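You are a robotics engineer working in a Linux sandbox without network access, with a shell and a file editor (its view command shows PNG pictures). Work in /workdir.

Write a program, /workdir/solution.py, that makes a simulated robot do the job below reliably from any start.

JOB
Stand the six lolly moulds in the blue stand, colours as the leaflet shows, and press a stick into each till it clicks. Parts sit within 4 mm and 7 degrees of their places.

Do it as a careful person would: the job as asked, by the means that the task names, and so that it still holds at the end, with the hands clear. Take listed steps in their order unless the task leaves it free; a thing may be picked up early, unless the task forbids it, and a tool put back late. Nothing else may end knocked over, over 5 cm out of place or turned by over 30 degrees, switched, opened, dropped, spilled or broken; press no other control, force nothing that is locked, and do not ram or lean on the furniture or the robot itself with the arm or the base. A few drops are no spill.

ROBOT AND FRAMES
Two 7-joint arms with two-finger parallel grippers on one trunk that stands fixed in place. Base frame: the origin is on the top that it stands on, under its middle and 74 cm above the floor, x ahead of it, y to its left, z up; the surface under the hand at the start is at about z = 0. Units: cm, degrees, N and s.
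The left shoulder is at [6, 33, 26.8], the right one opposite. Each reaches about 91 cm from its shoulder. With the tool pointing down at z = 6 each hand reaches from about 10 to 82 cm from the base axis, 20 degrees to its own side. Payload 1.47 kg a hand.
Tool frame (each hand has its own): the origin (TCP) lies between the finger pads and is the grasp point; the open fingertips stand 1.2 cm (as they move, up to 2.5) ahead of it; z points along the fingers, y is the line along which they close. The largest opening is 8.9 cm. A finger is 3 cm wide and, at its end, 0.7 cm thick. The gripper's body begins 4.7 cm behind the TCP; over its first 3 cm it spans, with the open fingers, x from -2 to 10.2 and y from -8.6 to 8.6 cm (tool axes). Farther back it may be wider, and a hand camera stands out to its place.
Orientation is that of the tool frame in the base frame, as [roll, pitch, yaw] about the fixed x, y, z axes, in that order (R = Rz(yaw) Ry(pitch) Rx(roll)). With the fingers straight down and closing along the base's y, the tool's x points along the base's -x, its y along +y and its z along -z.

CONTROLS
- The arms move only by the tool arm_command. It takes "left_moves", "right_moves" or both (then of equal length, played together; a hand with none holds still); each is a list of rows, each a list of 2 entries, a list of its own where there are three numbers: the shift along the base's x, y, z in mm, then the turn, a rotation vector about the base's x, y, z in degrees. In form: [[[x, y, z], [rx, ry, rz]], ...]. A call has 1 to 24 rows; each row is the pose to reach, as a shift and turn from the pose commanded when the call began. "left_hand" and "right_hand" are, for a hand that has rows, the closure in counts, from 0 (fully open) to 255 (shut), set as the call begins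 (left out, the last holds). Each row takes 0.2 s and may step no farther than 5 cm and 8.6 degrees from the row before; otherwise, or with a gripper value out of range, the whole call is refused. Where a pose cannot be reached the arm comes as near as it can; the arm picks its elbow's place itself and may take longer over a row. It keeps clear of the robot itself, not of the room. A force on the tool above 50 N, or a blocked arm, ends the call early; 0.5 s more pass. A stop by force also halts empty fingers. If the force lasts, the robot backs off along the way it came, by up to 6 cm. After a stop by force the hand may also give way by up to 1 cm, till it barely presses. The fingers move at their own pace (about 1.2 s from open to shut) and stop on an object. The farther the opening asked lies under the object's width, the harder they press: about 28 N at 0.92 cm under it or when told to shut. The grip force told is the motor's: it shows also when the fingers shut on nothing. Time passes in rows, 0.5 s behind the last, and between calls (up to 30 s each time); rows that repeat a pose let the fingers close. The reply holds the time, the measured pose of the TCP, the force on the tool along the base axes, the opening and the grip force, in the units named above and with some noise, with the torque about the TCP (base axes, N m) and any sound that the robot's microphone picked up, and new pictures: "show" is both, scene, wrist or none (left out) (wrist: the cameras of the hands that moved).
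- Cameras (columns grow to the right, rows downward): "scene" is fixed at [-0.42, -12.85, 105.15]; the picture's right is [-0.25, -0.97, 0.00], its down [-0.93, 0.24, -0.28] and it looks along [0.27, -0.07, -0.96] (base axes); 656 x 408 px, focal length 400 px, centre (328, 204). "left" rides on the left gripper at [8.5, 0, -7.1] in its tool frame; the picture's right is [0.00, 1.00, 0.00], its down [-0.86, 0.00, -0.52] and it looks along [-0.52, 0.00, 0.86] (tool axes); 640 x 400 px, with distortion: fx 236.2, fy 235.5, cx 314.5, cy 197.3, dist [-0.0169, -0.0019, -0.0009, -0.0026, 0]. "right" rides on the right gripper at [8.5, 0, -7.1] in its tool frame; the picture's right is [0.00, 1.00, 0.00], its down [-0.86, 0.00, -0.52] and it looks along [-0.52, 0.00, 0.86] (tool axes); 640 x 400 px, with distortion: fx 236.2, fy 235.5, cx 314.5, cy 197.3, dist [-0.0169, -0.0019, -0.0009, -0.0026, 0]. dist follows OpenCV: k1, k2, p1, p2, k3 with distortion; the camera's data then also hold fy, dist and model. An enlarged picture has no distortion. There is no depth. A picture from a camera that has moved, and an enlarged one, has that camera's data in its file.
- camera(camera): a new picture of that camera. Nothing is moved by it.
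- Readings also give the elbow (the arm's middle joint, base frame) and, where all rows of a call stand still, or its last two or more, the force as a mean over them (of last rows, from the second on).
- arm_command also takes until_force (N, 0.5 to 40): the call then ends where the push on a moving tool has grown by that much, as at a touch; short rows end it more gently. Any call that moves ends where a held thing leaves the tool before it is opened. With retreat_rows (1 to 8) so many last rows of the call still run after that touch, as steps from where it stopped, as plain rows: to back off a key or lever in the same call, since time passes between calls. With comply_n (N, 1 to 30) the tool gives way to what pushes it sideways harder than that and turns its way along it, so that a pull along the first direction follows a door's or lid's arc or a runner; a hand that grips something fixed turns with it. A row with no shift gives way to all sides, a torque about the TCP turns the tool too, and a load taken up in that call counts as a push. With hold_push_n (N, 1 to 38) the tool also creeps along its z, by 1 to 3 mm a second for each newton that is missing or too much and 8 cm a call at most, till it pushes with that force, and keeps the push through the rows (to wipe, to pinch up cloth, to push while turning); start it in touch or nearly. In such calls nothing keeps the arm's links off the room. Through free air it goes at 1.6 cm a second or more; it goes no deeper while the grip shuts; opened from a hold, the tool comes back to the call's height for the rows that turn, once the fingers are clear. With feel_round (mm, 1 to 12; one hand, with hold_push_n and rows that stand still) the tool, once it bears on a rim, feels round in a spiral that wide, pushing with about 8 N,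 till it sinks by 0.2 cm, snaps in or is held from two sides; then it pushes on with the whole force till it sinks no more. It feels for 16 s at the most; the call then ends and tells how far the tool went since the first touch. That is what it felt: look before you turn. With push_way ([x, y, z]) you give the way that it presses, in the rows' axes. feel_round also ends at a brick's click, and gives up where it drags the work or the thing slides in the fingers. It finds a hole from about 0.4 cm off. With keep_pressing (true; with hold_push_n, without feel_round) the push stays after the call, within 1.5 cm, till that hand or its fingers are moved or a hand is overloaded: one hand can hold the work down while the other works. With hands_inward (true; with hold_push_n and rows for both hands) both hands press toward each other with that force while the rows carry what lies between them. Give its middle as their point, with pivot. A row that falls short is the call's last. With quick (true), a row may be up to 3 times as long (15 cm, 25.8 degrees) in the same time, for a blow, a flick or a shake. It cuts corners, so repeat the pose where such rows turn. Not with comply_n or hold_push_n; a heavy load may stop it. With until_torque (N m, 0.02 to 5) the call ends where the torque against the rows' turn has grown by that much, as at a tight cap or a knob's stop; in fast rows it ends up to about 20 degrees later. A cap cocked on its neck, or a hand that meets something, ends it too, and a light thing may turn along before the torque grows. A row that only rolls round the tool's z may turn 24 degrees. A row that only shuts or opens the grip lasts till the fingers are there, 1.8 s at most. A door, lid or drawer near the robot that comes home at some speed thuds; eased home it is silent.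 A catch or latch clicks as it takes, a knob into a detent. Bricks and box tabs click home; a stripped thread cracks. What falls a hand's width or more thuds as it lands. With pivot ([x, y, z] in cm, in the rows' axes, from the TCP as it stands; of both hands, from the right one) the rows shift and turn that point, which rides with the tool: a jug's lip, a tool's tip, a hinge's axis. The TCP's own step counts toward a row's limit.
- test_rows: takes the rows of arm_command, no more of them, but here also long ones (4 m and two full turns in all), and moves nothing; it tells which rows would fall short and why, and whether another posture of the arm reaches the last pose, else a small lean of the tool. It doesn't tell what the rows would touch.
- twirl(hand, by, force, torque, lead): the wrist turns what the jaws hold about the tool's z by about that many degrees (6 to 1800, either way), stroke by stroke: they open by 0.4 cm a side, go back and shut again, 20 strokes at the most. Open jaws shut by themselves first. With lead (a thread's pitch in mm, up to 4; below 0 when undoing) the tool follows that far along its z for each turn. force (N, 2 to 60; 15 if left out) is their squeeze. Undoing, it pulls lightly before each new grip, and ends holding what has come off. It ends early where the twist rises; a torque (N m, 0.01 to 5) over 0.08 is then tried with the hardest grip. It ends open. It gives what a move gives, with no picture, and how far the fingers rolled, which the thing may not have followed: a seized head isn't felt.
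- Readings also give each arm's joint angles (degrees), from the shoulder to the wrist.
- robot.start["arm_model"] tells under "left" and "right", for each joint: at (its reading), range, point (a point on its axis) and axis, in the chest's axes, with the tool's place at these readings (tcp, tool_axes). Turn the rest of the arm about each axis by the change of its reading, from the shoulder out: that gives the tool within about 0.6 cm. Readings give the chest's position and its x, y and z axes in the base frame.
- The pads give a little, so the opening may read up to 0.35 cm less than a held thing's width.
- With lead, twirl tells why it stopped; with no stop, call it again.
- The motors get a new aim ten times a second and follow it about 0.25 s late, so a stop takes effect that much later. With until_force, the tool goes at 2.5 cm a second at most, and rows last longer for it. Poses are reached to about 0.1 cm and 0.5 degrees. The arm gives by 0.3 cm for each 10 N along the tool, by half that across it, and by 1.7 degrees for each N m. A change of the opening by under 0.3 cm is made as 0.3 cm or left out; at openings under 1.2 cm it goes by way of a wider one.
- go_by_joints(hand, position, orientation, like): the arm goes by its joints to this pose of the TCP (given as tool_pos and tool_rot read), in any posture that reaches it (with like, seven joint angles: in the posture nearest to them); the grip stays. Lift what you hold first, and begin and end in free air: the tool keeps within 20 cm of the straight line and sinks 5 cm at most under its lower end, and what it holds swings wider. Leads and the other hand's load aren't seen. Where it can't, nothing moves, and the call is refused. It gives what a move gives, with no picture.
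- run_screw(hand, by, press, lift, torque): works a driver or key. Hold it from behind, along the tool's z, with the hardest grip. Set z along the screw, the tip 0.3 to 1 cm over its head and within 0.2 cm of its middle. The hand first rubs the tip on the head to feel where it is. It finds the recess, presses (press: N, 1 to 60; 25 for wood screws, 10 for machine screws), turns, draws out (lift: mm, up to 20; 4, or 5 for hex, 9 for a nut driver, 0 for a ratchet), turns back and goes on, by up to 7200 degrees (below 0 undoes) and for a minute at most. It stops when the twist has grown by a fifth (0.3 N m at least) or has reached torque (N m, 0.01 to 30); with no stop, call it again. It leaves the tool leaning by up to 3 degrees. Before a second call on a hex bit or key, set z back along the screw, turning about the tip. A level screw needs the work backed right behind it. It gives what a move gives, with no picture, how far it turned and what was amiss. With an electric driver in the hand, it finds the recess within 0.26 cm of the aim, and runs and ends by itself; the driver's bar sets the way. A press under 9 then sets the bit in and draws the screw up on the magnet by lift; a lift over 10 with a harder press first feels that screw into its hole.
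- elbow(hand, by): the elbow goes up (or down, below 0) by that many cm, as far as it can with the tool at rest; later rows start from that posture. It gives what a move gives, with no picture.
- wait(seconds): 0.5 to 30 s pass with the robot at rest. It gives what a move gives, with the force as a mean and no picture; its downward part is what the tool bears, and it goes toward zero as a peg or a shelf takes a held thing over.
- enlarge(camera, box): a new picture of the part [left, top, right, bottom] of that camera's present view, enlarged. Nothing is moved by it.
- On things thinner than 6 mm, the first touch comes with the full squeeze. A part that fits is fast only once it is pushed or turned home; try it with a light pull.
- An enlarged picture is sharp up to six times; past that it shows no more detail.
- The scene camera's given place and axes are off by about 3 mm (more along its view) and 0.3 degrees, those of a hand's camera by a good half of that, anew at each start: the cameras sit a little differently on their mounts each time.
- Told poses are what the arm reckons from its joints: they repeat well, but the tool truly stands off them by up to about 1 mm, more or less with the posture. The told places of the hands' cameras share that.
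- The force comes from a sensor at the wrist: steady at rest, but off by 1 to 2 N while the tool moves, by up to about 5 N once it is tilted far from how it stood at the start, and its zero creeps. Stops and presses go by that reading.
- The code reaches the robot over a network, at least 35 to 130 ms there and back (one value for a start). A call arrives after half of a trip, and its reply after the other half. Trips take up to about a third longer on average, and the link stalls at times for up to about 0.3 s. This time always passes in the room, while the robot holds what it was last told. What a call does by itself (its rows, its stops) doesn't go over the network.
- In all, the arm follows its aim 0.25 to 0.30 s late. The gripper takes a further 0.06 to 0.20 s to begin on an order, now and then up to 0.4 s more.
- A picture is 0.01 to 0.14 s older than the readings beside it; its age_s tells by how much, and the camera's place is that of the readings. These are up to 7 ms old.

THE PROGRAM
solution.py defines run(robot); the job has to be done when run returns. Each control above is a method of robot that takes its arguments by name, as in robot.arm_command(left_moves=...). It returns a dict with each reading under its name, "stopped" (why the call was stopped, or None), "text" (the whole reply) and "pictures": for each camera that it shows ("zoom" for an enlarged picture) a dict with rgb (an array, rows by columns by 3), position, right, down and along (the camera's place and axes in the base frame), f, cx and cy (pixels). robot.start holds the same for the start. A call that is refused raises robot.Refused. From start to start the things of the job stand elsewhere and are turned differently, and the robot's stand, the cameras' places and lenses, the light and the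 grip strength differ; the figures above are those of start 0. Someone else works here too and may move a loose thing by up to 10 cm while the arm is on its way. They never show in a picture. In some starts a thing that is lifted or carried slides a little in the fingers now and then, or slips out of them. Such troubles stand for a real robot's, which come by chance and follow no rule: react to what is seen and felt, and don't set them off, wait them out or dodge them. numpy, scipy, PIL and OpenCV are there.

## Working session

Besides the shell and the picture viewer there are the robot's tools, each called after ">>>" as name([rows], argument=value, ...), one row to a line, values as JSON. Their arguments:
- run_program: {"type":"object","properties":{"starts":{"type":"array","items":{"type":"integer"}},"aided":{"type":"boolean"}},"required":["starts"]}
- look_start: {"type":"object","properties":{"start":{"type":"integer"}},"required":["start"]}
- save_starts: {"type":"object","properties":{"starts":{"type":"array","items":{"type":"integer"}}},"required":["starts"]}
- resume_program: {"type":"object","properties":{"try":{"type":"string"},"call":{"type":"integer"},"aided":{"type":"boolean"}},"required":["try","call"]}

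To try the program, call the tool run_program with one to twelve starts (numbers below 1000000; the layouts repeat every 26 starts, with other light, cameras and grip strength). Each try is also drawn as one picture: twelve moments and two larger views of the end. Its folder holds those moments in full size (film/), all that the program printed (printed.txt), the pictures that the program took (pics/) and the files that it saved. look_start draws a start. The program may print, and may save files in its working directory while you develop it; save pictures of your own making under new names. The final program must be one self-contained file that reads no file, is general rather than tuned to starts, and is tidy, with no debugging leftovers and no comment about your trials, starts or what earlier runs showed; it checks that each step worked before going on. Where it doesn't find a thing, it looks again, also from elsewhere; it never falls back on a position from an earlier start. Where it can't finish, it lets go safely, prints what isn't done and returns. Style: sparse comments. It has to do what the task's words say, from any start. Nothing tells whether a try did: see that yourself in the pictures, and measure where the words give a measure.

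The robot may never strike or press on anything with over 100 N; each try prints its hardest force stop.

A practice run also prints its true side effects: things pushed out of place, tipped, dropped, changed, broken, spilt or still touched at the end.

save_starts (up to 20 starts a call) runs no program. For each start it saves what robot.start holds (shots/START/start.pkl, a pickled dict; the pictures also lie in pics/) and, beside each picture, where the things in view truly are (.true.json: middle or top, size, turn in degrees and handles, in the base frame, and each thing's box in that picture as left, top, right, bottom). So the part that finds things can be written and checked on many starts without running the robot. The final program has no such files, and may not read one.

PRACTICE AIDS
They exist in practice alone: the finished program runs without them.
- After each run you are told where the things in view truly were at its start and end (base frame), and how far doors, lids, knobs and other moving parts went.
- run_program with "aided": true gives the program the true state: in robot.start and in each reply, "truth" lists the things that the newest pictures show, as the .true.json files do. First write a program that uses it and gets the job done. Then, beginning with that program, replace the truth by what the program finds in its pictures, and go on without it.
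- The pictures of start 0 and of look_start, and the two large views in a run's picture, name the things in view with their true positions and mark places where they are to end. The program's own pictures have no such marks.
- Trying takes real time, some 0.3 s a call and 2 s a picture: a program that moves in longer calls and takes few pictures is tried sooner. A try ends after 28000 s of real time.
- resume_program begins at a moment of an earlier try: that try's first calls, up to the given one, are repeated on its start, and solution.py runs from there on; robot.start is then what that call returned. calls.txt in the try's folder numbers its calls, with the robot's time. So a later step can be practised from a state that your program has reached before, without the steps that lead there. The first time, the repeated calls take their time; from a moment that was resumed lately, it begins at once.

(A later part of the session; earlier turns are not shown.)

```bash
cd /workdir && cat dev/p3_things.py dev/p4_scene.py
```

```text
# ---------------------------------------------------------------- the things

def slab(length, width, low, high, x=0.0, y=0.0):
    return x - length / 2, x + length / 2, y - width / 2, y + width / 2, low, high


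def ring(length, width, z, pitch):
    return along_loop(outline(length, width, 0.01, z), pitch)[0]


@cache
def skin(boxes, pitch):
    """Points on the surface of the union of the boxes."""
    points = np.vstack([lattice(box, pitch) for box in boxes])
    limits, exposed = np.array(boxes), np.zeros(len(points), bool)
    for nudge in np.vstack([np.eye(3), -np.eye(3)]) * 0.01:
        p = (points + nudge)[:, None]
        exposed |= ~((p >= limits[:, ::2] - 1e-6) & (p <= limits[:, 1::2] + 1e-6)).all(2).any(1)
    return points[exposed]


class Thing:
    """Boxes give its bulk, loops its sharp edges and hulls the convex parts of its outline."""

    boxes, loops, hulls = [], [], []
    outlined = None
    pitch = 0.5

    def __init__(self, place):
        self.pose = place

    @property
    def cloud(self):
        return apply(self.pose, skin(tuple(map(tuple, self.boxes)), self.pitch))

    @property
    def middle(self):
        return apply(self.pose, np.reshape(self.boxes, (-1, 3, 2)).mean((0, 2)))

    def distance(self, points):
        local, boxes = apply(inv(self.pose), points)[:, None], np.array(self.boxes)
        beyond = np.maximum(boxes[:, ::2] - local, local - boxes[:, 1::2])
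        return (norm(np.maximum(beyond, 0), axis=2) + np.minimum(beyond.max(2), 0)).min(1)

    def hides(self, eye, points, slack):
        back = inv(self.pose)
        eye, rays = apply(back, eye), np.float32((points - eye) @ back[:3, :3].T).T + np.float32(1e-7)
        end = 1 - slack / norm(rays, axis=0)
        hidden = np.zeros(len(points), bool)
        for box in self.boxes:
            low, high = (np.float32(np.array(box[k::2]) - eye)[:, None] / rays for k in (0, 1))
            enter, leave = np.minimum(low, high).max(0), np.maximum(low, high).min(0)
            hidden |= (enter < leave) & (enter < end) & (enter > 0)
        return hidden

    def solids(self):
        return [apply(self.pose, h) for h in self.hulls or map(corners, self.boxes)]

    def edges(self, view):
        """Points on its edges, and their directions."""
        loops = [along_loop(apply(self.pose, loop), self.pitch) for loop in self.loops]
        return loops + contour(view, [apply(self.pose, h) for h in self.hulls])


def contour(view, hulls, common=False):
    """The outline of all the hulls together, or of the part of the picture that they have in common."""
    rims = [h[cv2.convexHull(np.float32(view.project(h)), returnPoints=False)[:, 0]] for h in hulls]
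    found = []
    for rim in rims:
        points, ways = along_loop(rim, 0.3)
        keep = np.ones(len(points), bool)
        for other in rims:
            if other is not rim:
                keep &= within(view.project(other), view.project(points)) == common
        found.append((points[keep], ways[keep]))
    return found


def within(polygon, uv):
    sides = np.roll(polygon, -1, 0) - polygon
    offset = uv[:, None] - polygon
    return (sides[:, 0] * offset[..., 1] - sides[:, 1] * offset[..., 0] >= -norm(sides, axis=1)).all(1)


class Hand(Thing):
    pitch = 0.8

    def __init__(self, place, width, parts=None):
        super().__init__(place)
        half = hand_boxes(round(width, 1))[:parts]
        self.boxes = [*half, *half[:, [0, 1, 3, 2, 4, 5]] * (1, 1, -1, -1, 1, 1)]


class Region(Thing):
    def __init__(self, middle, size, height):
        super().__init__(shift(*middle[:2]))
        self.boxes = [slab(size, size, 0, height)]


class OpenFingers(Thing):
    hulls = [corners(box) * (1, side, 1) for side in (1, -1)
             for box in ((-1.5, 1.5, 4.45, 5.2, -2.7, 1.12), (-0.8, 0.8, 5.0, 5.77, -2.7, 0.25))]
    outlined = "dark"


class Trunk(Thing):
    boxes = [slab(10, 10, 0, 4.2), (-12, 6.4, -3.2, 3.2, 4, 9.5), (-5, 0, -2, 2, 9, 60)]
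    boxes += [slab(12, 12, 0, 34, 6, y) for y in (33, -33)]
    pitch = 1.0


class Leaflet(Thing):
    """A card that leans back, with y pointing away from the reader."""

    colour = "cool"
    face = shift(y=-9.88) @ turn("x", 60.2)
    boxes = [(-21.7, 21.7, 0.573 * z - 10.3, 9.7, z, z + 2.1) for z in np.arange(13) * 2.1]
    pitch = 1.2
    drawn = [(-21, 21, 0.6, 30.6), (-20, 20, 1.3, 27.5), (-10, 10, 1.3, 14.4), (0, 10, 14.4, 27.5), (10.6, 19.6, 4.1, 9.8)]
    loops = list(apply(face, [corners((*d, 0, 0))[[0, 2, 6, 4]] for d in drawn]))
    template = contrast(apply(face, np.vstack([lattice((-18, -12.5, 18.8, 20.4, 0, 0), 1.1),
                                               lattice((11.5, 18.5, 5, 9, 0, 0), 2.2)])),
                        apply(face, np.vstack([lattice((-19, -11, 15.5, 23.5, 0, 0), 8),
                                               lattice((11, 19, 2, 11.5, 0, 0), 10),
                                               lattice((-16, 16, 29, 29, 0, 0), 8)])))
    step_icons = apply(face, [(-1.5, 25.9, 0), (8.6, 25.9, 0), (18.6, 25.9, 0)])
    finished_row = apply(face, [(2.1, 7.3, 0), (4.45, 6.7, 0), (6.85, 6.1, 0)])


class Wall(Thing):
    """The room behind the leaflet, which the arms keep out of."""

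    depth = 10
    boxes = [(-75, 75, depth, depth, 0, 66)]
    pitch = 3.0


class Stand(Thing):
    colour = "blue"
    seats = [shift(x, y, 0.8) for y in (3.6, -3.6) for x in (-7.2, 0, 7.2)]
    boxes = [slab(22.4, 14, 0, 0.5)] + [slab(5.1, 3.8, 0.5, 3.6, *s[:2, 3]) for s in seats]
    loops = [outline(22.4, 14, 1.4, 0.4)] + [outline(*size, 3.6) + (*s[:2, 3], 0) for s in seats
                                            for size in ((5.15, 3.85, 0.7), (4.65, 3.35, 0.5))]
    template = contrast(np.vstack([lattice(slab(20.4, 12, 0, 0), 3), ring(18.6, 10.2, 3, 3)]), ring(25.4, 17, 0, 2))


class Tray(Thing):
    colour = "pale"
    boxes = [slab(0.6, 22, 0, 1.3, x=x) for x in (-12.2, 12.2)] + [slab(25, 0.6, 0, 1.3, y=y) for y in (-10.7, 10.7)]
    loops = [outline(25, 22, 1.2, 1.2)]
    template = contrast(ring(22.6, 19.6, 1, 1.5), ring(27.4, 24.4, 1, 1.5))
    posts = []

    def floor(self, points):
        return 0.5 * (np.abs(apply(inv(self.pose), points)[:, :2]) < (12.5, 11)).all(1)


class StickTray(Tray):
    posts = [(x, y) for x in (-7.5, 0, 7.5) for y in (5, -5)]
    boxes = Tray.boxes + [slab(*size, 0.5, 6.2, *p) for p in posts for size in ((2.8, 1.5), (2.2, 2.1))]
    loops = Tray.loops + [outline(*size, 6.2) + (*p, 0) for p in posts for size in ((2.8, 2.1, 0.5), (1.5, 0.85, 0.05))]


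@dataclass(eq=False)
class Grasp:
    pose: np.ndarray  # the tool in the part's frame, before the fingers close
    settled: np.ndarray  # the same once the pads have squared the part up
    site: str
    width: float
    opening: float
    cost: float
    square: bool = True


def both_ways(grasps):
    return [replace(g, pose=g.pose @ m, settled=g.settled @ m) for g in grasps for m in (np.eye(4), HALF_TURN)]


class Mould(Thing):
    """Its origin is under its foot. The filling shows through the wall and through the opening."""

    name, colour, outlined, opacity = "mould", "fruit", "vivid", 0.15
    boxes = [slab(4.4, 2.4, 4, 8), slab(3.7, 3.1, 4, 8), slab(4.1, 2.8, 0, 4)]
    hulls = [loft((3.8, 2.5, 0.5, 0.15), (4.3, 3.0, 0.6, 7.05))]
    window = [outline(3.75, 2.45, 0.35, z) for z in (7.35, 8)]
    core = np.vstack([lattice(slab(2.6, 1.4, 6.3, 6.3), 0.7), lattice(slab(2, 1, 1.8, 4.8), 1.5)])
    pitch = 0.35
    spread, elbow_room, least_support = (0.7, 0.7, 0.3, 0.3, 0.3, 20), 2.6, 3.0
    seat, depth, short, pinch = np.eye(4), 6.0, 0.3, 0.5
    sides = [(-70, 22), (0, 0), (70, 22)]

    def hue(self, views):
        return hue(views, apply(self.pose, lattice(slab(1.6, 0.8, 7.3, 7.3), 0.4)))

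    def edges(self, view):
        return super().edges(view) + contour(view, [apply(self.pose, w) for w in self.window], common=True)

    @staticmethod
    @cache
    def attitudes():
        return [shift(z=0.25)]

    @staticmethod
    @cache
    def grasps():
        found = []
        for (yaw, width), lean, aside, high, play in itertools.product(
                ((0, 3.1), (90, 4.4)), (0, 12, -12, 22, -22), (0, 0.7, -0.7), (0, 0.9, 1.8), (1.8, 1.0)):
            m = turn("z", yaw) @ shift(aside, 0, 6.0 + high) @ turn("y", lean) @ shift(z=1.2) @ DOWN
            cost = yaw / 200 + abs(lean) / 30 + abs(aside) + 0.5 * high + (1.8 - play) / 2
            found.append(Grasp(m, m, "top", width, width + play, cost))
        return both_ways(found)


class Stick(Thing):
    """Its origin is under the flange, with z towards the handle."""

    name, colour, outlined, opacity = "stick", "green", "green", 0.7
    boxes = [slab(2.2, 1.2, 1.8, 4.25), slab(1.8, 1.2, 0.4, 1.8), slab(5, 2.7, 0, 0.4), slab(4, 3.7, 0, 0.4),
             slab(3.6, 2.3, -0.7, 0), slab(1.15, 0.3, -5.95, -0.7)]
    hulls = [loft((1.6, 1.2, 0.3, 0.4), (2.2, 1.2, 0.3, 3.4), (2.1, 1.2, 0.3, 3.9), (1.6, 0.9, 0.3, 4.25)),
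             loft((5, 3.7, 0.8, 0), (5, 3.7, 0.8, 0.4)),
             loft((3.6, 2.3, 0.35, 0), (3.6, 2.3, 0.35, -0.35), (3.25, 1.95, 0.3, -0.7)),
             loft((1.15, 0.3, 0.02, -0.7), (1.15, 0.3, 0.02, -5.5), (0.7, 0.3, 0.02, -5.95))]
    core = np.vstack([lattice(slab(1, 0, 1.2, 3.8), 1.0), ring(4.2, 2.9, 0.1, 1.0), lattice(slab(0, 0, -5.4, -0.5), 0.5)])
    pitch = 0.35
    spread, elbow_room, least_support = (0.7, 0.7, 0.7, 15, 15, 15), 1.5, 4.0
    seat, depth, short, pinch = shift(z=7.95), 6.0, 0.6, OPEN
    sides = [(-120, 26), (0, 0), (0, 26), (120, 26)]

    @staticmethod
    @cache
    def attitudes():
        """Upright in a post or a socket, and the ways in which it may lie or lean."""
        found = [shift(z=6.9)]
        for lean, spin, lift in itertools.product((30, 50, 61, 72, 81, 90, 100, 109, 118), (0, 45, 90, 135), (0.25, 1.1)):
            m = turn("x", lean) @ turn("z", spin)
            found.append(shift(z=lift - apply(m, np.vstack(Stick.hulls))[:, 2].min()) @ m)
        return found

    @staticmethod
    @cache
    def grasps():
        """Grasps at the "top" are fit for pressing it home; the others only for handing it over."""
        found, own = [], Stick(np.eye(4)).cloud
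        for (yaw, width), lean, high in itertools.product(((0, 1.2), (90, 2.2)), (0, 12, -12, 22, -22), (0, 0.8)):
            m = turn("z", yaw) @ shift(z=1.9 + abs(lean) / 45 + high) @ turn("y", lean) @ shift(z=1.3) @ DOWN
            found.append(Grasp(m, m, "top", width, width + 1.6, yaw / 150 + abs(lean) / 20 + high))
        # site, turn that brings the closing line onto y, width, where along the stick, half sizes of the patch, cost
        sites = [("handle", 0, 1.2, 2.9, 0.6, 0.8, 0.0), ("handle", 90, 2.2, 3.3, 0.3, 0.2, 0.2),
                 ("flange", 0, 3.7, 0.2, 1.5, 0.1, 0.4), ("flange", 90, 5.0, 0.2, 0.9, 0.1, 0.4),
                 ("blade", 0, 0.3, -3.8, 0.4, 1.2, 0.0), ("blade", 90, 1.15, -3.8, 0.1, 1.2, 0.8)]
        for site, yaw, width, along, half_x, half_z, cost in sites:
            patch = lattice((-half_x, half_x, 0, 0, -half_z, half_z), 0.4)
            tip, shut = fingertip(width), hand_boxes(width + 0.5)
            for angle, depth, aside in itertools.product(range(0, 360, 15), (-0.2, 0.5, 1.0, 1.7), (0, 0.9, -0.9)):
                m = turn("y", angle) @ shift(aside, 0, depth - tip)
                local = apply(inv(m), patch)
                bite = np.minimum(1.5 - np.abs(local[:, 0]), tip - local[:, 2]).max()
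                m = shift(z=along) @ turn("z", yaw) @ m
                if bite < 0.55 or clearance(m, shut, own) < 0.2:
                    continue
                for askew, play in ((0, 1.7), (0, 1.0)) + ((20, 1.7), (-20, 1.7)) * (cost < 0.3):
                    if clearance(turn("z", askew) @ m, hand_boxes(width + play), own) > 0.25:
                        total = cost + max(1.2 - bite, 0) + 0.2 * abs(aside) + 0.3 * max(0.5 - depth, 0)
                        total += abs(askew) / 30 + (1.7 - play) / 2
                        found.append(Grasp(turn("z", askew) @ m, m, site, width, width + play, total, not askew))
        return both_ways(found)


# ---------------------------------------------------------------- the table as known

TABLE = (4, 80, -85, 65)


def around(points, margin):
    points = np.reshape(points, (-1, 3))
    return np.column_stack([points.min(0) - margin, points.max(0) + margin])[:2].ravel()


def locate(kind, views, area, things, last=None):
    """Finds the leaflet, the stand or a tray in the area. Returns None if it isn't there."""
    yaws = range(0, 360 if kind is Leaflet else 180, 4)
    score, _, place = match(views, kind.colour, [kind.template], area, 0.8, yaws)[0]
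    guesses = [kind(place)] * (score > 0.25) + ([kind(last.pose)] if last else [])
    for guess in guesses:
        cover = things + [guess] * (kind is not Leaflet)
        guess.agreement = refine(guess, views, cover, (1.5, 1.5, 0.1, 0.15, 0.15, 5), (1.0, 0.6, 0.3, 0.15))
    best = max(guesses, key=lambda g: g.agreement, default=None)
    if best is None or best.agreement < 0.2:
        return None
    if last:
        best.pose = nearer_flip(best.pose, last.pose)
    return best


class Scene:
    def __init__(self):
        self.fixed = [Trunk(np.eye(4))]
        self.leaflet = self.stand = self.hues = None
        self.trays = {}
        self.loose = {Mould: [], Stick: []}
        self.done = {Mould: set(), Stick: set()}

    def seat(self, kind, k):
        return self.stand.pose @ Stand.seats[k] @ kind.seat

    def seated(self):
        return [kind(self.seat(kind, k)) for kind, seats in self.done.items() for k in seats]

    def things(self, *skip):
        found = self.fixed + [self.stand, *self.trays.values()] + self.loose[Mould] + self.loose[Stick] + self.seated()
        return [thing for thing in found if thing and thing not in skip]

    def floor(self, points):
        return max((tray.floor(points).max() for tray in self.trays.values()), default=0.0)

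    def missing(self, kind):
        return 6 - len(self.done[kind]) - len(self.loose[kind])

    def sits(self, part, k, leeway=1):
        seat = nearer_flip(self.seat(type(part), k), part.pose)
        return gap(part.pose, seat) < 0.42 * leeway and angle_between(part.pose, seat) < 7 * leeway

    def headroom(self, links):
        """How much further each posture's joints could come to the leaflet or the wall behind it."""
        if not self.leaflet:
            return np.full(len(links), np.inf)
        x, y, z = np.moveaxis(apply(inv(self.leaflet.pose), links), -1, 0)
        before = apply(inv(self.leaflet.pose @ Leaflet.face), links)[..., 2]
        card = np.maximum(np.maximum(np.abs(x) - 21.7, z - 27), before)
        return np.minimum(Wall.depth - y, card).min(1) - 7.5

    def find_fixtures(self, views):
        if not self.leaflet and (leaflet := locate(Leaflet, views, TABLE, [])):
            self.leaflet = leaflet
            self.fixed += [leaflet, Wall(leaflet.pose)]
        if self.leaflet and not self.stand and (stand := locate(Stand, views, TABLE, self.fixed)):
            stand.pose = nearer_flip(stand.pose, self.leaflet.pose)
            self.stand = stand
        return self.stand is not None

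    def follow_stand(self, views, cover=()):
        things = self.things(self.stand) + list(cover)
        stand = locate(Stand, views, around(self.stand.pose[:3, 3], 14), things, self.stand)
        self.stand = stand or self.stand
        return stand is not None

    def follow_tray(self, kind, views, middle):
        last = self.trays.get(kind)
        if sum(view.sees(middle[None])[0] for view in views) >= min(len(views), 2):
            if tray := locate(Tray if kind is Mould else StickTray, views, around(middle, 13), self.things(last), last):
                self.trays[kind] = tray

    def follow_fixtures(self, kind, views, spots):
        if all(view.sees(self.stand.pose[None, :3, 3])[0] for view in views):
            self.follow_stand(views)
        for owner, tray in list(self.trays.items()):
            self.follow_tray(owner, views, tray.pose[:3, 3])
        if kind not in self.trays and len(spots) > 2:
            self.follow_tray(kind, views, np.median(spots, axis=0))

    def seen_in_seat(self, kind, k, view, cover=()):
        """The part that the view shows in seat k, or None."""
        part = kind(self.seat(kind, k))
        things = [t for t in self.things() if gap(t.pose, part.pose) > 0.5] + list(cover)
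        agreement = refine(part, [view], things, (0.15, 0.15, 0.1, 1, 1, 3), (0.3, 0.2, 0.1, 0.07))
        return part if agreement > 0.2 and self.sits(part, k) else None

    def spots(self, kind, views):
        """Places where wide views show the colour of this kind of part."""
        blobs = [contrast(lattice(slab(1, 1, z, z + 1), 0.5), []) for z in (1.5, 6.5)]
        found = match(views, kind.colour, blobs, TABLE, 0.6, [0], self.fixed + self.seated(), count=12)
        return [place[:3, 3] for score, _, place in found if score > 0.3]

    def find_parts(self, kind, views, area):
        """Lists the loose parts of this kind in the area anew."""
        def inside(part):
            return area[0] < part.pose[0, 3] < area[1] and area[2] < part.pose[1, 3] < area[3]

        self.loose[kind] = [part for part in self.loose[kind] if not inside(part)]
        things, attitudes = self.things(), kind.attitudes()
        templates = [contrast(apply(m, kind.core), []) for m in attitudes]
        yaws = range(0, 360, 10) if kind is Stick else range(0, 180, 30)
        hits = match(views, kind.colour, templates, area, 0.45, yaws, self.cover(), count=8, apart=2.5)
        hits = [kind(place @ attitudes[index]) for score, index, place in hits[:6000] if score > 0.1]
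        guesses = [kind(m) for m in self.niches(kind)]
        for seed in distinct(hits, 12, 2.5):
            guesses += distinct((h for h in hits if norm((h.pose - seed.pose)[:2, 3]) < 2), 12, 1.2, 22)
        found = explain(self.evidence(kind, views), list(filter(inside, guesses)), self.missing(kind), things)
        for part in found:
            part.shade = part.hue(views) if kind is Mould else None
        self.loose[kind] += found

    def niches(self, kind):
        """Where a part may stand upright: in a socket, a mould or a post."""
        places = [self.seat(kind, k) for k in range(6) if k not in self.done[kind]]
        if kind is Stick and Stick in self.trays:
            places += [self.trays[Stick].pose @ flat(*post, yaw, 6.9) for post in StickTray.posts for yaw in (0, 20, -20)]
        return places

    def cover(self):
        return [t for t in self.things(*self.loose[Mould], *self.loose[Stick]) if not isinstance(t, (Wall, Trunk))]

    def evidence(self, kind, views, *skip):
        """The colour of this kind that the known things, but those skipped, don't account for."""
        known = [t for t in self.things(*skip) if isinstance(t, (kind, Leaflet))]
        return Evidence(views, kind, self.cover() + self.loose[Mould if kind is Stick else Stick]).without(known)

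    def learn_flavours(self):
        """Sorts the moulds into three pairs by colour, and tells whether these are plainly apart."""
        if self.missing(Mould):
            return False
        shades = np.sort([mould.shade for mould in self.loose[Mould]])
        self.hues = shades.reshape(3, 2).mean(1)
        return np.diff(shades)[1::2].min() > 1.3 * np.diff(shades)[::2].max()

    def flavour(self, mould):
        return int(np.abs(self.hues - mould.shade).argmin())

    def follow_part(self, part, view):
        """Refines a part and its neighbours in a close view. Tells whether they are all as expected."""
        kind = type(part)
        if Stick in self.trays and gap(self.trays[Stick].pose, part.pose) < 18:
            self.follow_tray(Stick, [view], self.trays[Stick].pose[:3, 3])
        for other in self.loose[kind]:
            if gap(other.pose, part.pose) < 14:
                moved, spread = copy.copy(other), np.multiply(kind.spread, 0.4)
                other.agreement = refine(moved, [view], self.things(other), spread, (0.5, 0.3, 0.15, 0.1))
                if other.agreement > 0.22:
                    other.pose = moved.pose
        coloured = self.evidence(kind, [view], part).support(part) > kind.least_support / 2
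        return (part.agreement > (0.22 if coloured else 0.3)
                and self.evidence(kind, [view]).left_over(Region(part.middle, 11, 7)) < 2.5)
```

```bash
cd /workdir && cat dev/p5_arm.py dev/debug.py
```

```text
# ---------------------------------------------------------------- the arms

LENS = frame((0, 1, 0), (-0.517, 0, 0.856), (8.5, 0, -7.1))


def viewpoint(target, distance, yaw, lean):
    """The tool's pose whose camera looks back at the target from this side."""
    eye = target + distance * (np.sin(np.radians(lean)) * ray(yaw) + (0, 0, np.cos(np.radians(lean))))
    return pose(at=eye) @ turn("z", yaw) @ turn("y", lean - 17) @ DOWN @ pose(at=-LENS[:3, 3])


class Linkage:
    """An arm's kinematics, for many postures at a time."""

    def __init__(self, model, chest):
        self.zero = np.array(model["at"], float)
        self.range = np.array(model["range"], float)
        self.axes = np.array([unit(chest[:3, :3] @ axis) for axis in model["axis"]])
        self.points = apply(chest, model["point"])
        self.tcp = chest @ frame(model["tool_axes"][0], model["tool_axes"][2], model["tcp"])
        self.shoulder = self.points[0, :2]
        self.spins = np.zeros((7, 4, 4))
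        self.spins[:, :3, :3] = np.cross(np.eye(3), self.axes[:, None])
        self.spins[:, :3, 3] = np.cross(self.points, self.axes)

    def forward(self, joints):
        """The tool's poses, and the joints' axes and places."""
        angles = np.radians(joints - self.zero)[..., None, None]
        m = np.eye(4) + np.sin(angles) * self.spins + (1 - np.cos(angles)) * (self.spins @ self.spins)
        for k in range(1, 7):
            m[:, k] = m[:, k - 1] @ m[:, k]
        axes, points = ((m[..., :3, :3] @ v[..., None])[..., 0] for v in (self.axes, self.points))
        return m[:, 6] @ self.tcp, axes, points + m[..., :3, 3]

    def solve(self, tools, joints, free=(1,) * 7):
        """Postures near the given ones that reach the poses; NaN where there is none."""
        joints = np.array(joints, float)
        for _ in range(12):
            now, axes, points = self.forward(joints)
            twists = np.cross(now[:, :3, :3], tools[:, :3, :3], axis=1).sum(2) / 2
            errors = np.hstack([(tools - now)[:, :3, 3] / 30, twists])
            if np.abs(errors).max() < 2e-4:
                break
            rates = np.dstack([np.cross(axes, now[:, None, :3, 3] - points) / 30, axes]) * np.reshape(free, (7, 1))
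            steps = (rates @ np.linalg.solve(rates.swapaxes(1, 2) @ rates + 1e-3 * np.eye(6), errors[..., None]))[..., 0]
            joints += np.degrees(steps / np.maximum(2 * norm(steps, axis=1, keepdims=True), 1))
        return np.where(norm(errors, axis=1, keepdims=True) < 0.002, joints, np.nan)

    def upright(self, tools):
        """The postures with the elbow up that reach these poses."""
        out = tools[:, :2, 3] - 22 * tools[:, :2, 2] - self.shoulder
        spin = tools[:, :2, 0] - tools[:, :2, 2] * (tools[:, 2, 0] / (tools[:, 2, 2] - 1.001))[:, None]
        seeds, way = np.tile([0.0, -25, 0, 130, 0, 65, 0], (len(tools), 1)), np.sign(self.axes[0, 2])
        seeds[:, 0], seeds[:, 6] = way * heading(out.T), way * (heading(out.T) - heading(spin.T))
        joints = self.solve(tools, seeds, (1, 1, 0, 1, 1, 1, 1))
        joints[:, 6] = wrap(joints[:, 6])
        return joints

    def track(self, tools, joints):
        """The postures on a way through these poses, or None if a joint would jump or come to its stop."""
        postures = [joints]
        for tool in tools:
            postures.append(self.solve(tool[None], postures[-1:])[0])
            margin = np.minimum(postures[-1] - self.range[:, 0], self.range[:, 1] - postures[-1])
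            if not (margin.min() > 1.5 and np.abs(postures[-1] - postures[-2]).max() < 30):
                return None
        return np.array(postures)


class Arm:
    # the joint angles beyond which a posture counts as strained, and as out of the question
    EASY = np.array([(-100, 100), (-60, 45), (-90, 90), (60, 150), (-80, 80), (38, 125), (-100, 100)])
    LIMITS = np.array([(-150, 150), (-105, 95), (-170, 170), (25, 178), (-150, 150), (6, 165), (-166, 166)])

    def __init__(self, robot, name, readings, scene):
        self.robot, self.name, self.readings, self.scene = robot, name, readings, scene
        self.side = 1 if name == "left" else -1
        chest = pose(np.transpose(readings["chest axes"]), readings["chest position"])
        self.linkage = Linkage(robot.start["arm_model"][name], chest)
        self.shoulder = self.linkage.shoulder
        self.aim = self.tool
        self.mount_error = np.zeros(3)
        self.part = self.grasp = self.in_hand = None
        self.parked = self.clicked = False

    @property
    def tool(self):
        axes = Rotation.from_euler("xyz", self.readings[self.name + "_tool_rot"], degrees=True)
        return pose(axes.as_matrix(), self.readings[self.name + "_tool_pos"])

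    @property
    def width(self):
        return self.readings[self.name + "_width"]

    @property
    def joints(self):
        return np.array(self.readings[self.name + "_joint angles"], float)

    def bearing(self, m):
        return heading(m[:2, 3] - self.shoulder)

    def radius(self, m):
        return norm(m[:2, 3] - self.shoulder)

    def polar(self, bearing, radius, height, lean=0, yaw=0):
        return flat(*(self.shoulder + radius * ray(bearing)[:2]), bearing + yaw, height) @ turn("y", -lean) @ DOWN

    def headroom(self, postures):
        return self.scene.headroom(self.linkage.forward(postures)[2][:, 2:])

    def strains(self, tools):
        """A cost for each pose, which grows near the joints' stops, a straight wrist or elbow, and the wall."""
        tools = np.reshape(tools, (-1, 4, 4))
        costs = np.full(len(tools), np.inf)
        near = norm(tools[:, :2, 3] - 22 * tools[:, :2, 2] - self.shoulder, axis=1) < 70
        if near.any():
            postures = self.linkage.upright(tools[near])
            beyond = ((postures[..., None] - self.EASY) / (self.LIMITS - self.EASY)).reshape(len(postures), -1)
            beyond = np.maximum(np.column_stack([beyond, 1 - self.headroom(postures) / 3]), 0)
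            costs[near] = np.where((beyond < 1).all(1), 2 * (beyond ** 3).sum(1), np.inf)
        return costs

    def swing(self, start, goal, pull=0):
        """The poses of an even sweep of all joints, drawn towards the shoulder by so much."""
        a, b = self.linkage.solve(start[None], [self.joints]), self.linkage.upright(goal[None])
        if np.isnan(a + b).any():
            return []
        t = np.linspace(0, 1, 200)[:, None]
        t -= 0.06 * np.sin(2 * np.pi * t)
        tools = self.linkage.forward(a + (b - a) * t)[0]
        outward = tools[:, :2, 3] - self.shoulder
        tools[:, :2, 3] -= pull * np.sin(np.pi * t) * outward / norm(outward, axis=1, keepdims=True)
        steps = np.diff(tools, axis=0)
        pace = max(norm(steps[:, :3, 3], axis=1).max() / (3.8 if self.part else 4.7),
                   np.degrees(norm(steps[:, :3, :3], axis=(1, 2)).max() / 2 ** 0.5) / 8.0, 1 / 199)
        return [*tools[199:0:-max(int(1 / pace), 1)][:0:-1], goal]

    def manages(self, poses):
        """Whether the arm gets through the poses within its stops and with its links clear of the room."""
        postures = self.linkage.track(poses, self.joints)
        if postures is None:
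            return False
        room = self.headroom(postures)
        return room.min() > min(0, room[0] - 0.5)

    def reaches(self, poses):
        some = poses[::-1][::len(poses) // 24 + 1][::-1]
        return "fall short" not in self.robot.test_rows(**self.moves(some))["text"]

    def unwind(self, is_clear):
        """Brings a shoulder that has wound up back to the upright posture, if there is room for that."""
        tool = self.tool
        goal = self.linkage.upright(tool[None])[0]
        if abs(self.joints[2]) < 30 or np.isnan(goal).any():
            return
        postures = np.linspace(self.joints, goal, 7)
        if self.headroom(postures)[1:].min() > 0 and all(map(is_clear, self.linkage.forward(postures)[0])):
            angles = Rotation.from_matrix(tool[:3, :3]).as_euler("xyz", degrees=True)
            with suppress(self.robot.Refused):
                self.readings.update(self.robot.go_by_joints(
                    hand=self.name, position=tool[:3, 3].tolist(), orientation=angles.tolist(), like=goal.tolist()))
            self.aim = self.tool

    def moves(self, poses):
        rows, last = [], np.zeros(3)
        for m in poses:
            short = Rotation.from_matrix(m[:3, :3] @ self.aim[:3, :3].T).as_rotvec(degrees=True)
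            last = min(short, short * (1 - 360 / max(norm(short), 1e-9)), key=lambda way: norm(way - last))
            rows.append([(10 * (m[:3, 3] - self.aim[:3, 3])).tolist(), last.tolist()])
        return {self.name + "_moves": rows}

    def play(self, poses, width=None, loaded=False, **options):
        """Moves through the poses. Returns why it stopped early, or None."""
        if width is not None:
            options[self.name + "_hand"] = int(np.clip(round(255 * (1 - width / 8.95)), 0, 255))
        self.parked = False
        for first in range(0, len(poses), 21):
            part = poses[first:first + 21]
            reply = self.robot.arm_command(**self.moves(part), **options)
            self.readings.update(reply)
            self.clicked |= bool(re.search(r"heard:.*(snap|click)", reply["text"]))
            short = not loaded and (gap(part[-1], self.tool) > 0.6 or angle_between(part[-1], self.tool) > 3)
            if reply["stopped"] or short:
                self.aim = self.tool
                if self.part and not self.holds():
                    return f"the {self.part.name} has left the hand"
                return reply["stopped"] or "the arm fell short"
            self.aim = part[-1] if loaded else blend(part[-1], self.tool, 0.3)
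        return None

    def follow(self, poses, **options):
        if reason := self.play(poses, **options):
            raise Setback(reason)

    def line(self, goal, step=3.5, **options):
        return self.play(straight(self.aim, goal, step), **options)

    def grip(self, width):
        self.play([self.aim], width=width, loaded=True)

    def grips(self):
        return self.readings[self.name + "_finger_force"] > 4 and self.width > 0.15

    def holds(self):
        return self.part is not None and self.grips() and self.width > 0.7 * self.grasp.width

    def load(self):
        """The held part where it is now."""
        if self.part:
            self.part.pose = self.tool @ self.in_hand
        return [self.part] if self.part else []

    def bulk(self, width):
        boxes = hand_boxes(max(width, self.width))
        if self.part:
            points = apply(self.in_hand, np.vstack(self.part.hulls))
            low, high = points.min(0), points.max(0)
            boxes = np.vstack([boxes, (low[0], high[0], 0, max(high[1], -low[1]), low[2], high[2])])
        return boxes

    def look(self, points=None, margin=0.0):
        """A view of these points and a margin round them, or else of everything."""
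        lens = self.robot.start["pictures"][self.name]
        size = np.array(lens["rgb"].shape[1::-1])
        low, high = (0, 0), size
        if points is not None:
            local = apply(inv(self.tool @ LENS), points)
            uv = np.vstack([lens["f"] * (local[:, :2] + d) / np.maximum(local[:, 2:], 1) for d in (margin, -margin)])
            uv += lens["cx"], lens["cy"]
            low = np.clip(uv.min(0), 0, size - 110)
            high = np.clip(uv.max(0), low + 110, size)
        reply = self.robot.enlarge(camera=self.name, box=[int(v) for v in (*low, *high)])
        return View(reply["pictures"]["zoom"], self.tool, self.width).corrected(self.mount_error)


# ---- development logging
import pickle as _pk, time as _tm, traceback as _tb
np.set_printoptions(precision=2, suppress=True, linewidth=200)
import re
_LOG, _M = [], []
def _f(m): return '(%.2f %.2f %.2f y%.0f t%.1f)' % (*m[:3, 3], heading(m[:3, 0]), tilt(m))
def _wrap(owner, name, after):
    get, put = (owner.get, owner.__setitem__) if isinstance(owner, dict) else (lambda n: getattr(owner, n), lambda n, v: setattr(owner, n, v))
    fn = get(name)
    def w(*a, **k):
        r = fn(*a, **k); after(r, *a, **k); return r
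    put(name, w)
class _Spy:
    def __init__(s, r): s.r, s.n, s.start, s.Refused, s.truth, s.pics = r, 0, r.start, r.Refused, [], 0
    def __getattr__(s, name):
        def call(**k):
            if s.n > 1100: raise RuntimeError('too many calls')
            r = getattr(s.r, name)(**k); s.n += 1
            if name == 'enlarge': s.truth = r.get('truth', []); s.pics += 1
            if name == 'test_rows' and 'short' in r['text']: print('   #%d' % s.n, re.sub(r'(, \d+)+ ', '.. ', r['text'])[:130]); _M.append('#%d %s %s' % (s.n, r['text'], np.array(list(k.values())[0]).round().tolist()))
            if name == 'go_by_joints': h = k['hand']; _M.append('#%d elbow %s %s j%s like %s from %s clock %s %s' % (s.n, h, r[h + '_tool_pos'], [round(a) for a in r[h + '_joint angles']], np.round(k['like']), np.round(k['position'], 2), r['clock'], r['stopped']))
            if name == 'arm_command':
                h = 'left' if 'left_moves' in k else 'right'
                _M.append('#%d %s %d %s %s j%s el%s w%s F%s' % (s.n, h, len(k[h + '_moves']), r[h + '_tool_pos'], r[h + '_tool_rot'], [round(a) for a in r[h + '_joint angles']], [round(a) for a in r[h + '_elbow']], r[h + '_width'], r[h + '_contact_force']))
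                heard = [l for l in r['text'].splitlines() if l.startswith('heard')]
                if r['stopped'] or heard: print("   #%d" % s.n, h, "uf", k.get("until_force"), re.sub(r"stopped in |\(.*?\)|the force on the tool changed.*|the commanded.*", "", str(r["stopped"]))[:60], heard, r[h + '_tool_pos'], r[h + '_contact_force'], 'w', r[h + '_width'])
            return r
        return call
def _true(part):
    c = apply(part.pose, (0, 0, -.85) if isinstance(part, Stick) else (0, 0, 4))
    T = [t for t in _S.truth if t['name'].endswith('lolly ' + part.name)]
    if not T: return ''
    t = min(T, key=lambda t: norm(c - t['centre'])); return 'err %s t%.1f' % (c - t['centre'], tilt(part.pose) - t['tilt'])
def _look(v, arm, *a):
    _LOG.append(dict(n=_S.n, pic=dict(rgb=np.uint8(v.rgb), f=v.focal, cx=v.centre[0] + .5, cy=v.centre[1] + .5, position=v.eye, right=v.axes[:, 0], down=v.axes[:, 1], along=v.axes[:, 2]),
                     tool=v.tool, width=arm.width, hand=arm.name, truth=_S.truth, things=[(type(t).__name__, t.pose.copy()) for t in _J.scene.things()],
                     arms=[(a.tool, a.width, a.part and type(a.part).__name__, a.in_hand) for a in _J.arms]))
_wrap(Arm, 'look', _look)
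_Q = []
_wrap(globals(), 'refine', lambda r, t, *a, **k: _Q.append('%s%.2f' % (type(t).__name__[:2], r)))
def _q():
    s = ' '.join(_Q[-6:]); _Q.clear(); return s
_wrap(Scene, 'find_parts', lambda r, s, kind, v, area: (_Q.clear(), print('#%d found' % _S.n, kind.name, area, *['\n     %s s%.1f q%.2f %s' % (_f(p.pose), p.support, p.agreement, p.shade or '') for p in s.loose[kind]])))
_wrap(Scene, 'follow_part', lambda r, s, p, v: print('#%d follow' % _S.n, p.name, r, _f(p.pose), _true(p), 'sup %.1f left %.1f' % (s.evidence(type(p), [v], p).support(p), s.evidence(type(p), [v]).left_over(Region(p.middle, 11, 7))), _q()))
_wrap(Scene, 'follow_stand', lambda r, s, *a: print('#%d stand' % _S.n, r, _f(s.stand.pose), _q()))
_wrap(Job, 'fit_held', lambda r, j, arm, *a: print('#%d held' % _S.n, arm.name, arm.grasp.site, 'd', (arm.in_hand @ arm.grasp.settled)[:3, 3], Rotation.from_matrix((arm.in_hand @ arm.grasp.settled)[:3, :3]).as_rotvec(degrees=True).round(1), _true(arm.part), len(_Q), _q()))
_wrap(Job, 'close_on', lambda r, j, arm, p, g, b: print('#%d closed' % _S.n, arm.name, g.site, g.width, 'open %.1f' % g.opening, 'cost %.2f' % g.cost, 'room %.2f' % j.room(p, g, j.obstacles(p)), 'w', arm.width, _f(arm.tool), 'j', arm.joints.astype(int).tolist()))
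_wrap(Job, 'aim_at', lambda r, j, arm, k: print('#%d aim' % _S.n, k, _f(r), _q()))
_wrap(Job, 'do_step', lambda r, j, kind, k: print('#%d ======== done' % _S.n, kind.name, k, k in j.scene.done[kind], 'clock', j.arms[0].readings['clock']))
_wrap(Scene, 'seen_in_seat', lambda r, s, kind, k, *a: print('#%d seat' % _S.n, kind.name, k, r and (inv(s.seat(kind, k)) @ r.pose)[:3, 3], r and _true(r), _q()))
_init = Job.__init__
def _i(j, robot):
    global _J; _J = j; _init(j, robot)
Job.__init__ = _i
_run = run
def run(robot):
    global _S; _S = _Spy(robot); t = _tm.process_time()
    import io, contextlib
    out = io.StringIO()
    with contextlib.redirect_stdout(out):
        try: _run(_S)
        except Exception: print('CRASH', _tb.format_exc())
    open('log.txt', 'w').write(out.getvalue()); open('moves.txt', 'w').write('\n'.join(_M))
    print(*[l[:70] for l in out.getvalue().splitlines() if l.startswith(('Setb', 'A stick', 'Not', 'CRASH'))][:6], 'cpu %.0f pics %d' % (_tm.process_time() - t, _S.pics), sep='\n')
    for l in _LOG: l['pic']['rgb'] = cv2.imencode('.jpg', l['pic']['rgb'][..., ::-1], [cv2.IMWRITE_JPEG_QUALITY, 98, cv2.IMWRITE_JPEG_SAMPLING_FACTOR, cv2.IMWRITE_JPEG_SAMPLING_FACTOR_444])[1]
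    _pk.dump(_LOG, open('log.pkl', 'wb'))
```

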